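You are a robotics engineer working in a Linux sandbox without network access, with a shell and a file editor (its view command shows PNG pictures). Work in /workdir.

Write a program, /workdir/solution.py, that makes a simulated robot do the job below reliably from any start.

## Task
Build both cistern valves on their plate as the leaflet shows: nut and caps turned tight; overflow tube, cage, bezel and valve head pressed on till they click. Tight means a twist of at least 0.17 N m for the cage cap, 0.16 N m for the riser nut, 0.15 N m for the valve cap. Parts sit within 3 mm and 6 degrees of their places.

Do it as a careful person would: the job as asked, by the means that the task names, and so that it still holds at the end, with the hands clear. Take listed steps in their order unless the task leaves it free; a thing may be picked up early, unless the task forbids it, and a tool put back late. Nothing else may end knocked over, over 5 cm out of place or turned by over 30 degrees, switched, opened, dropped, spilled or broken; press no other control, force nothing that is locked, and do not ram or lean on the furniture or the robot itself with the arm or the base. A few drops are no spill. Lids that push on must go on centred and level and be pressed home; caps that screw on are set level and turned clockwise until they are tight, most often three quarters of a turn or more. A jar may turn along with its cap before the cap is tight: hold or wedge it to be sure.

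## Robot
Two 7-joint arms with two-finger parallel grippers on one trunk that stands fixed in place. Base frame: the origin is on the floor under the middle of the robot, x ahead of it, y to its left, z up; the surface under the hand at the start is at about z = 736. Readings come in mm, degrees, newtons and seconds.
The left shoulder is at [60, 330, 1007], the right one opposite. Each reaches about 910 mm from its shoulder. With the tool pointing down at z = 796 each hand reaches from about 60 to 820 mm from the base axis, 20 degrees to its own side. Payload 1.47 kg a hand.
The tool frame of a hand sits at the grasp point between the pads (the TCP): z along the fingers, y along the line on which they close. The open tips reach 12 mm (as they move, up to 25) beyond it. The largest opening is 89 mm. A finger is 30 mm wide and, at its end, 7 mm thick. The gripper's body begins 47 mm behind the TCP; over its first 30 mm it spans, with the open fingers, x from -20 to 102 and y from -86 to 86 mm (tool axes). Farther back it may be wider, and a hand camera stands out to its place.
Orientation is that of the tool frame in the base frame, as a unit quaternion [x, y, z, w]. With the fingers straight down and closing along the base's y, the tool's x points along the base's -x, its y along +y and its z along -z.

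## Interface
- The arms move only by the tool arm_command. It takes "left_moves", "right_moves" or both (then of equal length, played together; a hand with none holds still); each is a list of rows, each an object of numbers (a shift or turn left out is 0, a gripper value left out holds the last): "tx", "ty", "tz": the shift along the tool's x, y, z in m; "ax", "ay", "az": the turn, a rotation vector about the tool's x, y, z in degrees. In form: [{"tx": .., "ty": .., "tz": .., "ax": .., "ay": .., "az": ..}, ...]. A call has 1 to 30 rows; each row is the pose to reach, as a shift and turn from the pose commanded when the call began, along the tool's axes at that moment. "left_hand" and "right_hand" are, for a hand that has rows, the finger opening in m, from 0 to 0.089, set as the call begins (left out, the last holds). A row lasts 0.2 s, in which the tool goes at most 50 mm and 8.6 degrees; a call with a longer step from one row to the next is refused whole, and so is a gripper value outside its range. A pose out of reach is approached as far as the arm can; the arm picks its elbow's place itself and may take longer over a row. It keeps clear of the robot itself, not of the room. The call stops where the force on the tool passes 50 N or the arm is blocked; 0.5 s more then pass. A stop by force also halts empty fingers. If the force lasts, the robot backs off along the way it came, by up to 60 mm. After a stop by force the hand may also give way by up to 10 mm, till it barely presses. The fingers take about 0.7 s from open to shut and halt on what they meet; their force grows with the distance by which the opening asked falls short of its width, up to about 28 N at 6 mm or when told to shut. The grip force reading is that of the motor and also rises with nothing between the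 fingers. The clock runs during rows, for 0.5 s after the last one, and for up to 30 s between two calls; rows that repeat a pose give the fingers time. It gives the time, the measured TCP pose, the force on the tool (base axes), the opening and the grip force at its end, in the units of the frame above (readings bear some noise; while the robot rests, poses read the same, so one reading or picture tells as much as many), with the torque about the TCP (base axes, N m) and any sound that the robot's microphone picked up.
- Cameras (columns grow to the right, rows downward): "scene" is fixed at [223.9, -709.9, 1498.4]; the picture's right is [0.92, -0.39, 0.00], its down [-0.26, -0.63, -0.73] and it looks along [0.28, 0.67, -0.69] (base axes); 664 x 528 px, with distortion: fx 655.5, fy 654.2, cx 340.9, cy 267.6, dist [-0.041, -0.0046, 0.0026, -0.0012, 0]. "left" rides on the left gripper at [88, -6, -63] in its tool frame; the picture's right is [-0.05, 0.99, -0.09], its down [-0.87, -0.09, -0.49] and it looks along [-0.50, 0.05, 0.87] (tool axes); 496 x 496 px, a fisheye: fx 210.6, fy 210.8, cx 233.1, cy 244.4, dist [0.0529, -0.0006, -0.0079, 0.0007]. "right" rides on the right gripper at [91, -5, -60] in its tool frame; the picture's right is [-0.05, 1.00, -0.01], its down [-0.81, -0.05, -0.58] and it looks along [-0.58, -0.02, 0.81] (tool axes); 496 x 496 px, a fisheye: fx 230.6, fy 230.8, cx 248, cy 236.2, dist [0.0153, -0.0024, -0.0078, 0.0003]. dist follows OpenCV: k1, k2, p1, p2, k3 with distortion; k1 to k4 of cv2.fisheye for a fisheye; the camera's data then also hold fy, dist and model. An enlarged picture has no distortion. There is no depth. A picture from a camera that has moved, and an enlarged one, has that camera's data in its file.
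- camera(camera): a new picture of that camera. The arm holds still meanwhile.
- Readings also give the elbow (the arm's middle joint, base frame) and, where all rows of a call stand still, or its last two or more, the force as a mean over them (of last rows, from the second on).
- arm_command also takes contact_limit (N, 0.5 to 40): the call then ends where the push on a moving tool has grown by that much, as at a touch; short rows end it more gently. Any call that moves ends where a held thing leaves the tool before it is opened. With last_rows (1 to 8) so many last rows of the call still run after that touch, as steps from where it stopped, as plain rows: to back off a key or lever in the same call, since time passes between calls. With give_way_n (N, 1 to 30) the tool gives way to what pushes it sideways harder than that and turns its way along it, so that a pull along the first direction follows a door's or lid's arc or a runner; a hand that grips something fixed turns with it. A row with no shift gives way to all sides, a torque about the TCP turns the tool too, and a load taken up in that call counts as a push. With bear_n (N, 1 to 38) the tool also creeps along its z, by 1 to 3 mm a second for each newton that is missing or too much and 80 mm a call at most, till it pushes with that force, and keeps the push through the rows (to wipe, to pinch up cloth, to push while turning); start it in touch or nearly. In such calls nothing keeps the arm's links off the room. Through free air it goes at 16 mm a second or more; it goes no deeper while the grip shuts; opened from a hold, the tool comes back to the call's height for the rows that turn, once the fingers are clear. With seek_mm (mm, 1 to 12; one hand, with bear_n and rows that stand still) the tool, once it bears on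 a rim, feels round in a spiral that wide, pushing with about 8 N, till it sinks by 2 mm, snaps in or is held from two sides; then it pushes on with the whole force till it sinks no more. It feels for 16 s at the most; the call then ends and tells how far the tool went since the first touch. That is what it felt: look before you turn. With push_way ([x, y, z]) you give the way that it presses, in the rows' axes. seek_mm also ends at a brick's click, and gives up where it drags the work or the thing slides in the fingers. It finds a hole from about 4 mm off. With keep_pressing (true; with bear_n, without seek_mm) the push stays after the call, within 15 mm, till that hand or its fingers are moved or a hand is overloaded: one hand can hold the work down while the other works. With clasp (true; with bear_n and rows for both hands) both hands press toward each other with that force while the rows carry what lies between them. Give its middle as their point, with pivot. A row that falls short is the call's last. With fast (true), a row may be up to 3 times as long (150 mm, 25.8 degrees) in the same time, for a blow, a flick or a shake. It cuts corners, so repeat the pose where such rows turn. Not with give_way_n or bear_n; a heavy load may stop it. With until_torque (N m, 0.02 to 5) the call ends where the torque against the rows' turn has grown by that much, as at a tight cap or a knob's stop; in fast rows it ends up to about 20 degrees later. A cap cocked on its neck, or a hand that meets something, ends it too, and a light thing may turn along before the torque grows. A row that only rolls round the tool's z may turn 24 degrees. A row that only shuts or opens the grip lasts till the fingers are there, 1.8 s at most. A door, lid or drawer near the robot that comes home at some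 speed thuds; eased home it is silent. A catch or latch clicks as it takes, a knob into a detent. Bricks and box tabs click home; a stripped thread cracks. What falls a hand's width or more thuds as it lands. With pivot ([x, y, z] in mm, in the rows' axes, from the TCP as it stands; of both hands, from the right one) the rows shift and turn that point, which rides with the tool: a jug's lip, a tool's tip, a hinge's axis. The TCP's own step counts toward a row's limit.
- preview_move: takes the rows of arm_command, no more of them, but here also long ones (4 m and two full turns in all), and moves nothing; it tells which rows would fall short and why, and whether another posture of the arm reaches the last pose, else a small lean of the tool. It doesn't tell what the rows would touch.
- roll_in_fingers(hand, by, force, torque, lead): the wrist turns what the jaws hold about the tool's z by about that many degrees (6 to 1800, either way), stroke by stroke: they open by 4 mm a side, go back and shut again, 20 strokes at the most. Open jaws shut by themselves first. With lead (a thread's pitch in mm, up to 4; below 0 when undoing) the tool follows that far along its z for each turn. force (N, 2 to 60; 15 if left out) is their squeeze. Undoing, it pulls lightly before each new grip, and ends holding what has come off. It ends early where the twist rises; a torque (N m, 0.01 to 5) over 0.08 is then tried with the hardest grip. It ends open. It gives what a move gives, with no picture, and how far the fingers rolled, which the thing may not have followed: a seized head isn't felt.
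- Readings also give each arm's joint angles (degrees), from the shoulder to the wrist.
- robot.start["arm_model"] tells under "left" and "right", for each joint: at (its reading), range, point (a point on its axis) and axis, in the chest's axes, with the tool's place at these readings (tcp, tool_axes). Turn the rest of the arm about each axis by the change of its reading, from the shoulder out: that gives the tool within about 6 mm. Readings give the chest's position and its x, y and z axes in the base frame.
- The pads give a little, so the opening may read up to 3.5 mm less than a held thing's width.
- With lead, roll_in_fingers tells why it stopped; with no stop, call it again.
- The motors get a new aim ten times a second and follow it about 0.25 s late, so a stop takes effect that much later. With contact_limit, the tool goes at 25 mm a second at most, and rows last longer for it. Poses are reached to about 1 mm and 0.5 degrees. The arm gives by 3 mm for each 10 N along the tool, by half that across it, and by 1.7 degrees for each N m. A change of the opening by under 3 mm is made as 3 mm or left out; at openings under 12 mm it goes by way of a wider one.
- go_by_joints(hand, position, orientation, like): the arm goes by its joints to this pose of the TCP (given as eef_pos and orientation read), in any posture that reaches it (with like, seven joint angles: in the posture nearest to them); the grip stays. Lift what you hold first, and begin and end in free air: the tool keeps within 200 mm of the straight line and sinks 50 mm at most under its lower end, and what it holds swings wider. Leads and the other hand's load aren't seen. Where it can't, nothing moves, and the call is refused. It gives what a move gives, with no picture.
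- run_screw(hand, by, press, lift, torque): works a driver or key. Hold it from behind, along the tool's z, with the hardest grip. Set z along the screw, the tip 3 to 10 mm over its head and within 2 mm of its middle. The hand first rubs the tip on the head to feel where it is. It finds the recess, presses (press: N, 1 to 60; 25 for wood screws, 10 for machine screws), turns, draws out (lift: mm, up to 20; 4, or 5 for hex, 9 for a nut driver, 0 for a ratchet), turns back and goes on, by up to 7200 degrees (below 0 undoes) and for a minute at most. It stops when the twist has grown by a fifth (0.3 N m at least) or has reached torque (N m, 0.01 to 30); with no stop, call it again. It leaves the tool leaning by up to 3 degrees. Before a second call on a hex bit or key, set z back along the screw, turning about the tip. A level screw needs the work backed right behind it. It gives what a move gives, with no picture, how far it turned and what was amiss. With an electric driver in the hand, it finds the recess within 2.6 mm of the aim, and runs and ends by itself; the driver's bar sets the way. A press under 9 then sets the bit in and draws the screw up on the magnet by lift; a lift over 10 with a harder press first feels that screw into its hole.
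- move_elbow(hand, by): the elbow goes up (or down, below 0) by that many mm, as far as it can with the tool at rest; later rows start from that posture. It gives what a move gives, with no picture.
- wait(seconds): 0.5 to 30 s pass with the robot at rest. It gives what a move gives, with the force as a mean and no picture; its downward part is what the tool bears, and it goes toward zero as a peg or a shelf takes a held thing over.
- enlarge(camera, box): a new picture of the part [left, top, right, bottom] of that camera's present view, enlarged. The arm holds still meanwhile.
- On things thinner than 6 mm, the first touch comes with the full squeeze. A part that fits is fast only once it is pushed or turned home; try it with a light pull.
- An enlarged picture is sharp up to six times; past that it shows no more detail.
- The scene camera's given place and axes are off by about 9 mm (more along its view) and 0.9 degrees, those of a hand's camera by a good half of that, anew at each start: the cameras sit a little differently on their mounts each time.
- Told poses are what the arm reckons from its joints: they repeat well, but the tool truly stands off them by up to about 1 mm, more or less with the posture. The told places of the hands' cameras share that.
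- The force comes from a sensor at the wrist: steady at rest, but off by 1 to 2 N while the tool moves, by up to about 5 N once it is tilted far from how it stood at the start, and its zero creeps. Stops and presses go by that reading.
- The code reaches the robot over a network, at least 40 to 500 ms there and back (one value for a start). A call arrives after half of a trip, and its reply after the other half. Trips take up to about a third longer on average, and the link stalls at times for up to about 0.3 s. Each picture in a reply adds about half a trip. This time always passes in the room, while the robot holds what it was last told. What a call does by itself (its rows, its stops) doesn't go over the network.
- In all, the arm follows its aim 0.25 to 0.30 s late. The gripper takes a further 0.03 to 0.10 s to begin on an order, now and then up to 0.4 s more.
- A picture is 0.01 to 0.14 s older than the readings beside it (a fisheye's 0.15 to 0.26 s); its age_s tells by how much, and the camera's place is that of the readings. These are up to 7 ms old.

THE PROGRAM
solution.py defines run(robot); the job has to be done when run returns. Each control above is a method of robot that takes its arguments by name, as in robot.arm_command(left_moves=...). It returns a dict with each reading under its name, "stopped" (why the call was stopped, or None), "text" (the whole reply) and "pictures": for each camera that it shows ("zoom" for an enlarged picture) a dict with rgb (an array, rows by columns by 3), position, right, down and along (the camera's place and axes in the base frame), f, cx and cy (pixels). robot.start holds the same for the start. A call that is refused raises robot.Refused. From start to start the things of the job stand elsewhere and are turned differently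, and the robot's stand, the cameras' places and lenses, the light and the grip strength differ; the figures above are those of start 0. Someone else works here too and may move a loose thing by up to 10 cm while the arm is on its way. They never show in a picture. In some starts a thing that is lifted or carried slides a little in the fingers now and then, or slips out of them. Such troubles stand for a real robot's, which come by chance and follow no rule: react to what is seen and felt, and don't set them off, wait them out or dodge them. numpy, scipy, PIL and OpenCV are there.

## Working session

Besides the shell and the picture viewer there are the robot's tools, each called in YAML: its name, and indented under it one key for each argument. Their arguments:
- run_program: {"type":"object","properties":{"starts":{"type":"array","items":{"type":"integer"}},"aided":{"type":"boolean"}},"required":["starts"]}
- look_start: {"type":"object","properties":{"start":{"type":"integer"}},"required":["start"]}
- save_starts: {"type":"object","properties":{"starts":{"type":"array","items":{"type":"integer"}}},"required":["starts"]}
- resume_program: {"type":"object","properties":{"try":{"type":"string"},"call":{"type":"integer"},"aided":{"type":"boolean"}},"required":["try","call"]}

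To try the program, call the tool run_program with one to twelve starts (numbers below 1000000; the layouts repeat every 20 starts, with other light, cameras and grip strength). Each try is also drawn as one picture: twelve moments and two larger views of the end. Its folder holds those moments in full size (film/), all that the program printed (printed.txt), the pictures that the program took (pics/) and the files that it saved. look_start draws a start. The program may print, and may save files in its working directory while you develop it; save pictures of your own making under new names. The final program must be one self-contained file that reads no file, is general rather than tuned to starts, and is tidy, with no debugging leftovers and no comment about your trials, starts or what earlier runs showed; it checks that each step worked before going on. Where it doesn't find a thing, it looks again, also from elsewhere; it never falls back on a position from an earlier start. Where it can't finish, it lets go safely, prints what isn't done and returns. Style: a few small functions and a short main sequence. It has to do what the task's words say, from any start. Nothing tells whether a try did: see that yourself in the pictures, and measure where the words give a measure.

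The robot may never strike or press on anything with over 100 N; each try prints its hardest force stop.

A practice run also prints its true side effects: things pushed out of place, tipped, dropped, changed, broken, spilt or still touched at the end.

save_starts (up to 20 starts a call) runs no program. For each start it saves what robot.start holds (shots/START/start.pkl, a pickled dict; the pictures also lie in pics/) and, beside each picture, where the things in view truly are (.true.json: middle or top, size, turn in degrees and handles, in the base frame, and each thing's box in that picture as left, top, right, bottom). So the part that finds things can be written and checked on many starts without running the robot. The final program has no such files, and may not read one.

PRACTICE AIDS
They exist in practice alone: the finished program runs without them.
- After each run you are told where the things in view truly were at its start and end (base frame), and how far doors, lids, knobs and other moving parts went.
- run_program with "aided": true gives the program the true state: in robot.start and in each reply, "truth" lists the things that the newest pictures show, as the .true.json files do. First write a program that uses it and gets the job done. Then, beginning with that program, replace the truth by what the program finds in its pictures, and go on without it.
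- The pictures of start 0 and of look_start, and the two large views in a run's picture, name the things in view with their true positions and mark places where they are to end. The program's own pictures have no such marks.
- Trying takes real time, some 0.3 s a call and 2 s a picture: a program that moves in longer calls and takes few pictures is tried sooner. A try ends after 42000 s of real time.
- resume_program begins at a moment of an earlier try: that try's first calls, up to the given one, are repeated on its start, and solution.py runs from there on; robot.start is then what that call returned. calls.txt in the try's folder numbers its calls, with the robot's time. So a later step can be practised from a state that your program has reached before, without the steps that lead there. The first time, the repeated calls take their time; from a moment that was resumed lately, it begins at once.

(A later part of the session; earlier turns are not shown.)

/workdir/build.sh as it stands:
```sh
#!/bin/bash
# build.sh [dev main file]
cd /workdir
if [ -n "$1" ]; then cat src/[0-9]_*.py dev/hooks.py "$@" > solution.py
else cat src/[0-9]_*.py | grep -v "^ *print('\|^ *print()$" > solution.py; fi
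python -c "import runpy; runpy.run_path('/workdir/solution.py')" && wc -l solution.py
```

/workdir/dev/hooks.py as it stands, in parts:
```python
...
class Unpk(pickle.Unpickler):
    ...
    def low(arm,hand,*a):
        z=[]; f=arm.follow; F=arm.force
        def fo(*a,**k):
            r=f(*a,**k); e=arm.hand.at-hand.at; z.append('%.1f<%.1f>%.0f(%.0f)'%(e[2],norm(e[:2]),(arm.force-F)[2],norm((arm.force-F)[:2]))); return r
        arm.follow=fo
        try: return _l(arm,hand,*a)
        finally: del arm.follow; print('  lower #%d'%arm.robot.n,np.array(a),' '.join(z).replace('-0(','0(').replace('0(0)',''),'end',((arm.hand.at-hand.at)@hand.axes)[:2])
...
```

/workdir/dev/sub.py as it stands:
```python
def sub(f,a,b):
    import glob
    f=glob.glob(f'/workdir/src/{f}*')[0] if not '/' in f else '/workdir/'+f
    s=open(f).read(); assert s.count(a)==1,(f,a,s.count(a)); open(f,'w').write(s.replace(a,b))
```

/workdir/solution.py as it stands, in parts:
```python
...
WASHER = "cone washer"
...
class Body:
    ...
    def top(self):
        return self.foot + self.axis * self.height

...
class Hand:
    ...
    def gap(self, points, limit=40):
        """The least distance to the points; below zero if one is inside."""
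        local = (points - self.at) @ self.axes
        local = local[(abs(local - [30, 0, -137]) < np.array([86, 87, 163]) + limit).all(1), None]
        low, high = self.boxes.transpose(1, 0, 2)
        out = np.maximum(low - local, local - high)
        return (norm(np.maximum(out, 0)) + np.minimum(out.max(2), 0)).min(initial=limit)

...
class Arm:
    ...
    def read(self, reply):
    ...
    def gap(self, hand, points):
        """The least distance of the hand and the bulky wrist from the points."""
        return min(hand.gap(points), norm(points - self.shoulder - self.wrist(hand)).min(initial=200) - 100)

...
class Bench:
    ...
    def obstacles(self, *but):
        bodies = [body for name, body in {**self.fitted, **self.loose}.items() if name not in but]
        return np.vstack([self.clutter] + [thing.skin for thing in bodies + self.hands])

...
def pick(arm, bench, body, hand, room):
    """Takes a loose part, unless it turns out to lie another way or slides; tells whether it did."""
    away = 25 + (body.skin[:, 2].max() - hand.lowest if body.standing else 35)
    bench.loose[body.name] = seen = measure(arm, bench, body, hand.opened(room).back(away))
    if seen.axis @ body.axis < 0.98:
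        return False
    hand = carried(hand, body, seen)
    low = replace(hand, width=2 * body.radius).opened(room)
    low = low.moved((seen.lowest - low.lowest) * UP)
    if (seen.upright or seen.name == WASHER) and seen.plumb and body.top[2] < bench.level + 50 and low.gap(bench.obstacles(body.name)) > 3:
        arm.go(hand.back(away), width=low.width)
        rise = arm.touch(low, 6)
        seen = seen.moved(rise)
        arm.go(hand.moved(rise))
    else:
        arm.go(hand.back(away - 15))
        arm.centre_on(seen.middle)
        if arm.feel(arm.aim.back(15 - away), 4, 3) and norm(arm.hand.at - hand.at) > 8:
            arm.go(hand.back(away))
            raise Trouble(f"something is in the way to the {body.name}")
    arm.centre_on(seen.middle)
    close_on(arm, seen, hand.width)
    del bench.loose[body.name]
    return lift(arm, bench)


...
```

```bash
cd /workdir && cat src/7_fit.py src/8_main.py
```

```text
# ---------------------------------------------------------------- fitting

def lower(arm, hand, end, *careful):
    """Feels down to a height above the hand's pose; tells if it touched.

    Near the careful heights it goes step by step, steering out the arm's wavering and yielding to side forces.
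    """
    rest = arm.force
    while (height := arm.aim.at[2] - hand.at[2]) > end + 0.1:
        goal = max([end] + [min(z + 2.5, height - 0.9) for z in careful if height > z - 3.5])
        push = (arm.force - rest) * FLAT
        give = unit(push) * np.clip(0.4 * norm(push) - 0.25, 0, 0.6)
        hand = hand.moved(give)
        steer = give + 0.7 * (hand.at - arm.hand.at) * FLAT
        if arm.feel(arm.aim.moved(steer + (goal - height) * UP), 3, 3) or arm.force[2] > rest[2] + 2.5:
            return True
    return False


def lowest_way(bench, step, hand, wanted):
    """How near the hand can come to the wanted height above its pose without meeting the step's valve."""
    stack, least = np.vstack([other.skin for other in bench.stack(bench.home(step))]), 0.5 if step.push > 4 else 1.5
    return next((z for z in np.arange(wanted, 100, 0.5) if hand.moved(z * UP).gap(stack) > least), 100)


def centre_over(arm, bench, step):
    """Brings the held part just over its post; gives the hand's pose with the part at home."""
    home, post = bench.home(step), bench.fitted[step.post]
    hover = approach(arm, bench, home)[1].moved((entry(bench, home) + 20) * UP)
    views = two_views(arm, bench, post, hover)
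    match, seen = locate(post, views, around(4), (2, 2, 2), 0.4 * (post.height > 80), bench.stack(post))
    print('  measure',post.name,arm.name,'%.2f'%match,(seen.foot-post.foot)@frame(UP,views[0].axes[:,0]))
    if not sees_load(arm):
        raise Trouble(f"the {step.name} has slipped")
    if match < 0.33:
        raise Trouble(f"the {post.name} cannot be made out")
    bench.recentre(seen)
    home = bench.home(step)
    hand = carried(arm.hand, arm.load, home)
    arm.go(hand.moved((entry(bench, home) + 4.5) * UP))
    return hand


def put_on(arm, bench, step):
    """Pushes the held part down its post as far as the hand can go."""
    hand = centre_over(arm, bench, step)
    if step.name == WASHER:
        return put_washer_on(arm, bench, step, hand)
    home, post = bench.home(step), bench.fitted[step.post]
    low, mouth = lowest_way(bench, step, hand, -4), post.top[2] - home.foot[2] - step.neck * bench.scale
    while lower(arm, hand, low, entry(bench, home), mouth, step.rest) and not arm.shut:
        height = arm.hand.at[2] - hand.at[2]
        if height < step.rest + np.clip((mouth - step.rest) / 2, 2.5, 7):
            arm.press(min(step.push, 28), hand.at[2] + low)
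            break
        if height < low + 3:
            break
        if not arm.seek():
            raise Trouble(f"the {step.name} does not go on")
        hand = hand.moved((arm.aim.at - hand.at) * FLAT)
    if arm.shut:
        raise Trouble(f"the {step.name} has slipped")
    print(' put_on',step.name,arm.load.foot-home.foot,'low',low)
    release(arm, 30 + step.hold)


def put_washer_on(arm, bench, step, hand):
    """The washer drags on the inlet while it is squeezed, so it is only started on it, and then pushed from above."""
    home = bench.home(step)
    rise = entry(bench, home)
    if lower(arm, hand, rise - 12, rise):
        arm.press(step.push, hand.at[2] + rise - 12)
    print(' washer w %.1f of %.1f'%(arm.hand.width,2*home.radius),arm.load.foot-home.foot-rise*UP)
    if arm.hand.at[2] > hand.at[2] + rise - 9 or arm.hand.width < 2 * home.radius - 2.5:  # once on, it parts the fingers
        arm.go(arm.aim.moved(30 * UP))
        raise Trouble(f"the {step.name} did not go on cleanly")
    release(arm, 30 + step.hold)
    push_on_top(arm, bench, step, home.moved(rise * UP))


def inspect(arm, bench, step, lead=-0.1):
    """Where on its valve the part now sits; its outline must have that lead over the edges that it would hide."""
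    home, post = bench.home(step), bench.fitted[step.post]
    home = home.moved((home.middle - post.top)[2] * post.axis * FLAT)
    rise = entry(bench, home) + 2
    span = np.clip(120 - home.height, 10, rise)
    view = arm.look(home.moved(span / 2 * UP), 6 + span / 3)
    match, seen = locate(home, [view], np.outer(np.arange(-3, rise, 0.5), post.axis), (1, 1, 3), 2, bench.stack(home))
    hidden = fit(post, [view], (1, 1, 1), 0, [Stencil(seen), *bench.stack(post)])[0]
    print(' after %.2f col %.1f'%(match,view.off_colour(seen, bench.stack(home))),seen.foot-home.foot,arm.name,step.name,'hid %.2f'%hidden)
    if match - 0.03 * view.off_colour(seen, bench.stack(home)) ** 2 < max(0.2, hidden + lead):
        raise Trouble(f"the {step.name} is not on its valve")
    return replace(home, foot=home.foot * FLAT + seen.foot * UP)


def push_on_top(arm, bench, step, body):
    """Presses a part down with the fingertips on its rim, crosswise to how they were, which levels a cocked one."""
    rim = body.scale * body.shape.corner[body.shape.corner[:, 1] == body.shape.height, 0]
    width, points = 2 * rim.min() - 3 if step.clicks else rim.min() + rim.max() + 0.5, bench.beside(body)
    hands = [Hand(body.top, pointing_down(angle), width).back(fingertip(width)) for angle in range(0, 360, 15)]
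    hand = easiest(arm, hands, points, arm.hand.axes[:, 1])
    low = lowest_way(bench, step, hand, bench.home(step).foot[2] - body.foot[2] - 4)
    travel(arm, bench, hand.moved(10 * UP))
    if lower(arm, hand, low, 0, low + 4):
        arm.press(step.push + 4, hand.at[2] + low)
    arm.feel(arm.aim.moved(4 * UP), 8, 2)
    arm.grip(2 * body.radius + 10)
    arm.go(hand.moved((40 + max(0, entry(bench, body) - body.height)) * UP))


def push_cage(arm, bench):
    """Presses the cage down by its sides, when its top is covered."""
    cage = bench.fitted["valve cage"]
    hands = [grip_on(cage, 0.5 * cage.height, angle, 55, (0, 0, 12)).opened(14) for angle in range(0, 360, 10)]
    hand = easiest(arm, hands, bench.obstacles(cage.name))
    travel(arm, bench, hand.back(50))
    arm.feel(hand, 4, 4)
    arm.take_hold(cage.middle, hand.width - 14)
    arm.press(36, hand.at[2] - 7)
    arm.grip(hand.width)
    arm.go(hand.back(50))


def steady(arms, bench, cap):
    """Grips the valve head from the side, as the riser would turn with the cap; gives the arm that does."""
    head = bench.fitted["valve head"]
    arm = min(arms, key=lambda arm: arm.side * (bench.fitted["seat"].foot - head.foot)[1])
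    hands = [grip_on(head, 0.9 * head.height, -angle * arm.side, 90, (0, 0, 7)).opened(16) for angle in (70, 80, 90)]
    hand = easiest(arm, hands, bench.beside(cap))
    make_way(arms, arm, bench)
    travel(arm, bench, hand.back(45))
    match, seen = locate(head, [arm.look(head)], around(4) @ hand.axes.T, (1, 0.1, 1), 0, [cap, *bench.stack(head)])
    print(' steady',match,seen.foot-head.foot,arm.reply[arm.name+'_joint angles'])
    if match < 0.3 or arm.feel(hand.moved((seen.foot - head.foot) * [1, 1, 0.5]), 5, 4):
        raise Trouble("the valve head cannot be held")
    arm.take_hold(seen.middle, hand.width - 16)
    return arm


def strokes(arms, bench, step):
    """The longest easy clockwise stroke on a cap or nut: (arm, the hand's first pose, degrees)."""
    body, points, options = bench.home(step), bench.obstacles(step.name), []
    points = points[norm(points - body.middle) < 350]
    overhang = entry(bench, body) - body.height  # of the post, which the leaning hand has to reach past
    for arm, lean in itertools.product(arms, (0, 30, 35, 40, 47, 55)):
        depth = min(13, 100 - overhang) if lean else step.hold * body.scale - 1
        hands = [grip_on(body, depth, angle, lean) for angle in range(360, 0, -10)]
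        costs = np.array(2 * [effort(arm, hand.opened(10), points) for hand in hands])
        slacks = 2 * [arm.slack(hand) for hand in hands]  # the wrist may flip over in a leaning stroke, which costs reach
        for i, n in itertools.product(range(36), range(3, 19)):
            extra = 80 + lean / 2 + 100 * (slacks[i] < 50 or slacks[i + n] < 175) if lean else 0
            options.append((costs[i:i + n + 1].max() / 2 + 600 / n + extra, arm, hands[i], 10 * n))
    cost, *choice = min(options, key=first)
    if cost == np.inf:
        raise Trouble(f"no way to turn the {body.name}")
    return choice


def turned(hand, centre, start, end):
    """Poses that turn the hand clockwise, between two angles, down the thread through the centre."""
    angles = np.linspace(start, end, int(abs(end - start) / 8.2) + 2)[1:]
    return [hand.moved(-centre).moved(centre - PITCH * angle / 360 * UP, turn(-angle * UP)) for angle in angles]


def dry_stroke(arm, start, centre, stroke):
    """Turns the open hand through the stroke and back; gives how its readings drift with the angle."""
    angles, readings = np.linspace(0, stroke, stroke // 25 + 2), [arm.wrench(centre)]
    for begin, end in zip(angles, angles[1:]):
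        arm.follow(turned(start, centre, begin, end))
        readings.append(arm.wrench(centre))
    arm.follow(turned(start, centre, stroke, 0) + [start])
    return make_interp_spline(angles, readings - readings[0], 1)


def wind(arm, centre, stroke, torque, rest, drift):
    """Turns what the fingers hold through a stroke, or until it is tight: (degrees, the twist if tight, else 0).

    The hand bears down and shifts with any side force, which could lever the valve out of its snap fit.
    Friction builds up along a stroke, so a twist that is only a little past the torque counts only early in it.
    """
    done = firm = slow = 0
    felt, clicks = arm.wrench(centre) - rest, arm.clicks
    while done < stroke and firm < 10 and arm.clicks == clicks and not arm.fell_short:
        shift = 0.2 * (felt[:3] - 8 * UP)
        hand, centre = arm.aim.moved(shift), centre + shift
        stopped = arm.follow(turned(hand, centre, 0, 2 if slow else min(24, stroke - done)), until_torque=0.13 + slow / 5)
        done += wrap(bearing(hand.axes[:, 1]) - bearing(arm.aim.axes[:, 1])) + 1e-3
        felt = arm.wrench(centre) - rest - drift(done)
        firm += (felt[3] > torque + 0.05) + 10 * (felt[3] > torque + 0.2)
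        slow = 5 if stopped else max(slow - 1, felt[3] > torque - 0.05)
        print(' %.0f:%.2f(%.0f,%.0f)'%(done,felt[3],norm(felt[:2]),felt[2]),end='')
    print()
    return done, felt[3] * (felt[3] > torque + 0.2 or firm >= 10 and done < 60)


def screw(arms, bench, step, body):
    """Turns a cap or nut down, stroke by stroke, until it is tight."""
    arm, last, stroke = strokes(arms, bench, step)
    print(' strokes',arm.name,arm.attitude(last),stroke)
    make_way(arms, arm, bench)
    start, clicks = last.opened(10).moved(body.foot - bench.home(step).foot), arm.clicks
    travel(arm, bench, start.moved(20 * UP))
    arm.feel(start, 3, 4)
    match, seen = locate(body, [arm.look(body)], around(3), (1.5, 1, 1), 0, bench.stack(body))
    centre = (seen if match > 0.35 else body).middle
    start = start.moved((centre - body.middle) * FLAT)
    drift = dry_stroke(arm, start, centre, stroke)
    for _ in range(3000 // stroke + 2):
        if norm(arm.aim.at - start.at) > 2:
            raise Trouble(f"the {arm.name} hand did not get to the {step.name}")
        rest = arm.wrench(centre)
        centre = arm.take_hold(centre, last.width)
        done, twist = wind(arm, centre, stroke, step.torque, rest, drift)
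        arm.follow([replace(arm.aim, at=arm.hand.at)])
        arm.grip(start.width)
        if arm.clicks < clicks:
            raise Trouble("a snap fit came loose")
        if twist:
            print(f"The {step.name} is tight at {twist:.2f} N m.")
            return arm.go(arm.aim.moved(40 * UP))
        start = start.moved(-min(PITCH * done / 360, start.at[2] - last.at[2]) * UP)
        arm.follow(turned(start, centre, done, 0) + [start])
    raise Trouble(f"the {step.name} does not get tight")


def tighten(arms, bench, step, body):
    """Screws a cap or nut tight, with the other hand's help where it takes that."""
    if step.post != "valve head":
        return screw(arms, bench, step, body)
    holder = steady(arms, bench, body)
    bench.hands = [holder.hand]
    try:
        return screw([arm for arm in arms if arm is not holder], bench, step, body)
    finally:
        bench.hands = []
        holder.grip(holder.hand.width + 16)
        holder.go(holder.aim.back(120))


# ---------------------------------------------------------------- the job

def visit(arms, bench, step, anew=False):
    """Has a hand over the part's place, if need be anew from another side; gives its arm."""
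    home = bench.home(step)
    for arm in arms * (not anew):
        if norm((arm.hand.at - home.foot) * FLAT) < 25 and arm.hand.axes[2, 2] < -0.99 and arm.hand.width > 2 * home.radius:
            return arm
    arm = nearest(arms, home)
    place = home.foot + (max(entry(bench, home), home.height + step.rest) + 50) * UP
    hands = [Hand(place, pointing_down(angle), 2 * home.radius + 10) for angle in range(0, 360, 15)]
    make_way(arms, arm, bench)
    travel(arm, bench, easiest(arm, hands, bench.beside(home), arm.hand.axes[:, 1] * anew))
    return arm


def make_click(arms, bench, step):
    """Presses on the snap fits of the step's valve in turn while a click is missing, or was undone by a pop."""
    stack = [body.name for body in bench.stack(bench.home(step))]
    below = [other for other in LEAFLET if other.clicks and other.name in stack]
    for suspect in 3 * ([step] * step.clicks + (below[1:] or below)):
        if sum(arm.clicks for arm in arms) >= bench.clicks + step.clicks:
            return
        arm = visit(arms, bench, step)
        if suspect.name == "valve cage" and suspect is not step:
            push_cage(arm, bench)
        else:
            push_on_top(arm, bench, suspect, bench.home(suspect).moved(suspect.rest * UP))
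    if sum(arm.clicks for arm in arms) < bench.clicks + step.clicks:
        print(f"A click is missing at the {step.name}.")


def settle(arms, bench, step):
    """Sees how the part sits on its valve, and presses or turns it home."""
    home = bench.home(step)
    body = inspect(visit(arms, bench, step), bench, step)
    for _ in range(0 if step.clicks or step.torque else 3):
        if body.foot[2] > home.foot[2] + 2.5:
            push_on_top(visit(arms, bench, step), bench, step, body)
            body = inspect(visit(arms, bench, step), bench, step)
    if body.foot[2] < home.foot[2] + step.rest + 5:
        make_click(arms, bench, step)
        if step.torque:
            tighten(arms, bench, step, body)
    return body if body.foot[2] < home.foot[2] + 2.5 and not step.torque else inspect(visit(arms, bench, step), bench, step)


def find_cocked(arm, bench, home):
    """Lists the part as loose if it hangs askew on top of its valve."""
    bench.fallen.add(home.name)
    seen = measure(arm, bench, home.moved(entry(bench, home) * UP), arm.aim)
    if seen.axis[2] > 0.96:
        raise Trouble(f"the {home.name} is not on top of its valve")
    bench.loose[home.name] = seen


def find_again(arms, bench, step, tries):
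    """After a mishap, looks for the part on its valve and on the table."""
    home, taken = bench.home(step), step.name not in bench.loose
    last = bench.loose.get(step.name) or arms[0].load or arms[1].load or home
    free_hands(arms, bench)
    if taken and step.name in bench.loose:
        return
    if norm((last.foot - home.foot) * FLAT) < 25 or step.name in bench.fallen and tries > 2:
        with suppress(Trouble):
            inspect(visit(arms, bench, step, anew=True), bench, step, -0.1 if last is home else max(-0.1, 0.4 - tries / 10))
            bench.loose.pop(step.name, None)
            return
        with suppress(Trouble):
            return find_cocked(visit(arms, bench, step), bench, home)
    look_for(arms, bench, step.name, last.middle)


def install(arms, bench, step):
    """Gets one part from the table to its place, with several tries."""
    for tries in range(10):
        try:
            if tries:
                find_again(arms, bench, step, tries)
            if step.name in bench.loose:
                put_on(fetch(arms, bench, step), bench, step)
            body, home = settle(arms, bench, step), bench.home(step)
            if body.foot[2] < home.foot[2] + 5:
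                bench.fitted[step.name], bench.clicks = home, sum(arm.clicks for arm in arms)
                return
            print(f"The {step.name} sits too high.")
            if not step.torque or body.foot[2] > home.foot[2] + step.rest + 5:
                bench.loose[step.name] = body
                put_on(fetch(arms, bench, step), bench, step)
        except (Trouble, arms[0].robot.Refused) as trouble:
            print(f"At the {step.name}: {trouble}.")
    raise Trouble(f"the {step.name} could not be fitted")


def run(robot):
    arms, bench = [Arm(robot, "left"), Arm(robot, "right")], Bench()
    try:
        get_ready(arms, bench)
        for step in LEAFLET:
            install(arms, bench, step)
    except (Trouble, robot.Refused) as trouble:
        print(f"Stopped: {trouble}. Not fitted:", ", ".join(s.name for s in LEAFLET if s.name not in bench.fitted))
    with suppress(Trouble, robot.Refused):
        free_hands(arms, bench)
        make_way(arms, None, bench)
```

```bash
cd /workdir && python - <<'E'
exec(open('/workdir/dev/sub.py').read())
sub('6_','''    if (seen.upright or seen.name == WASHER) and seen.plumb and body.top[2] < bench.level + 50 and low.gap(bench.obstacles(body.name)) > 3:
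''','''    needs_exact_depth = (seen.upright or seen.name == WASHER) and seen.plumb and body.top[2] < bench.level + 50
    if needs_exact_depth and low.gap(bench.obstacles(body.name)) > 3:
''')
sub('8_','''    if seen.axis[2] > 0.96:
''','''    if abs(seen.axis[2]) > 0.96:
''')
E
./build.sh && awk 'length>125{print FILENAME": "FNR": "length}' solution.py; grep -n "print(" solution.py; cp solution.py dev/final_097.py; rm -rf dev/src_097; cp -r src dev/src_097
```

```text
1791 solution.py
solution.py: 1024: 126
1666:            print(f"The {step.name} is tight at {twist:.2f} N m.")
1716:        print(f"A click is missing at the {step.name}.")
1772:            print(f"The {step.name} sits too high.")
1777:            print(f"At the {step.name}: {trouble}.")
1788:        print(f"Stopped: {trouble}. Not fitted:", ", ".join(s.name for s in LEAFLET if s.name not in bench.fitted))
```

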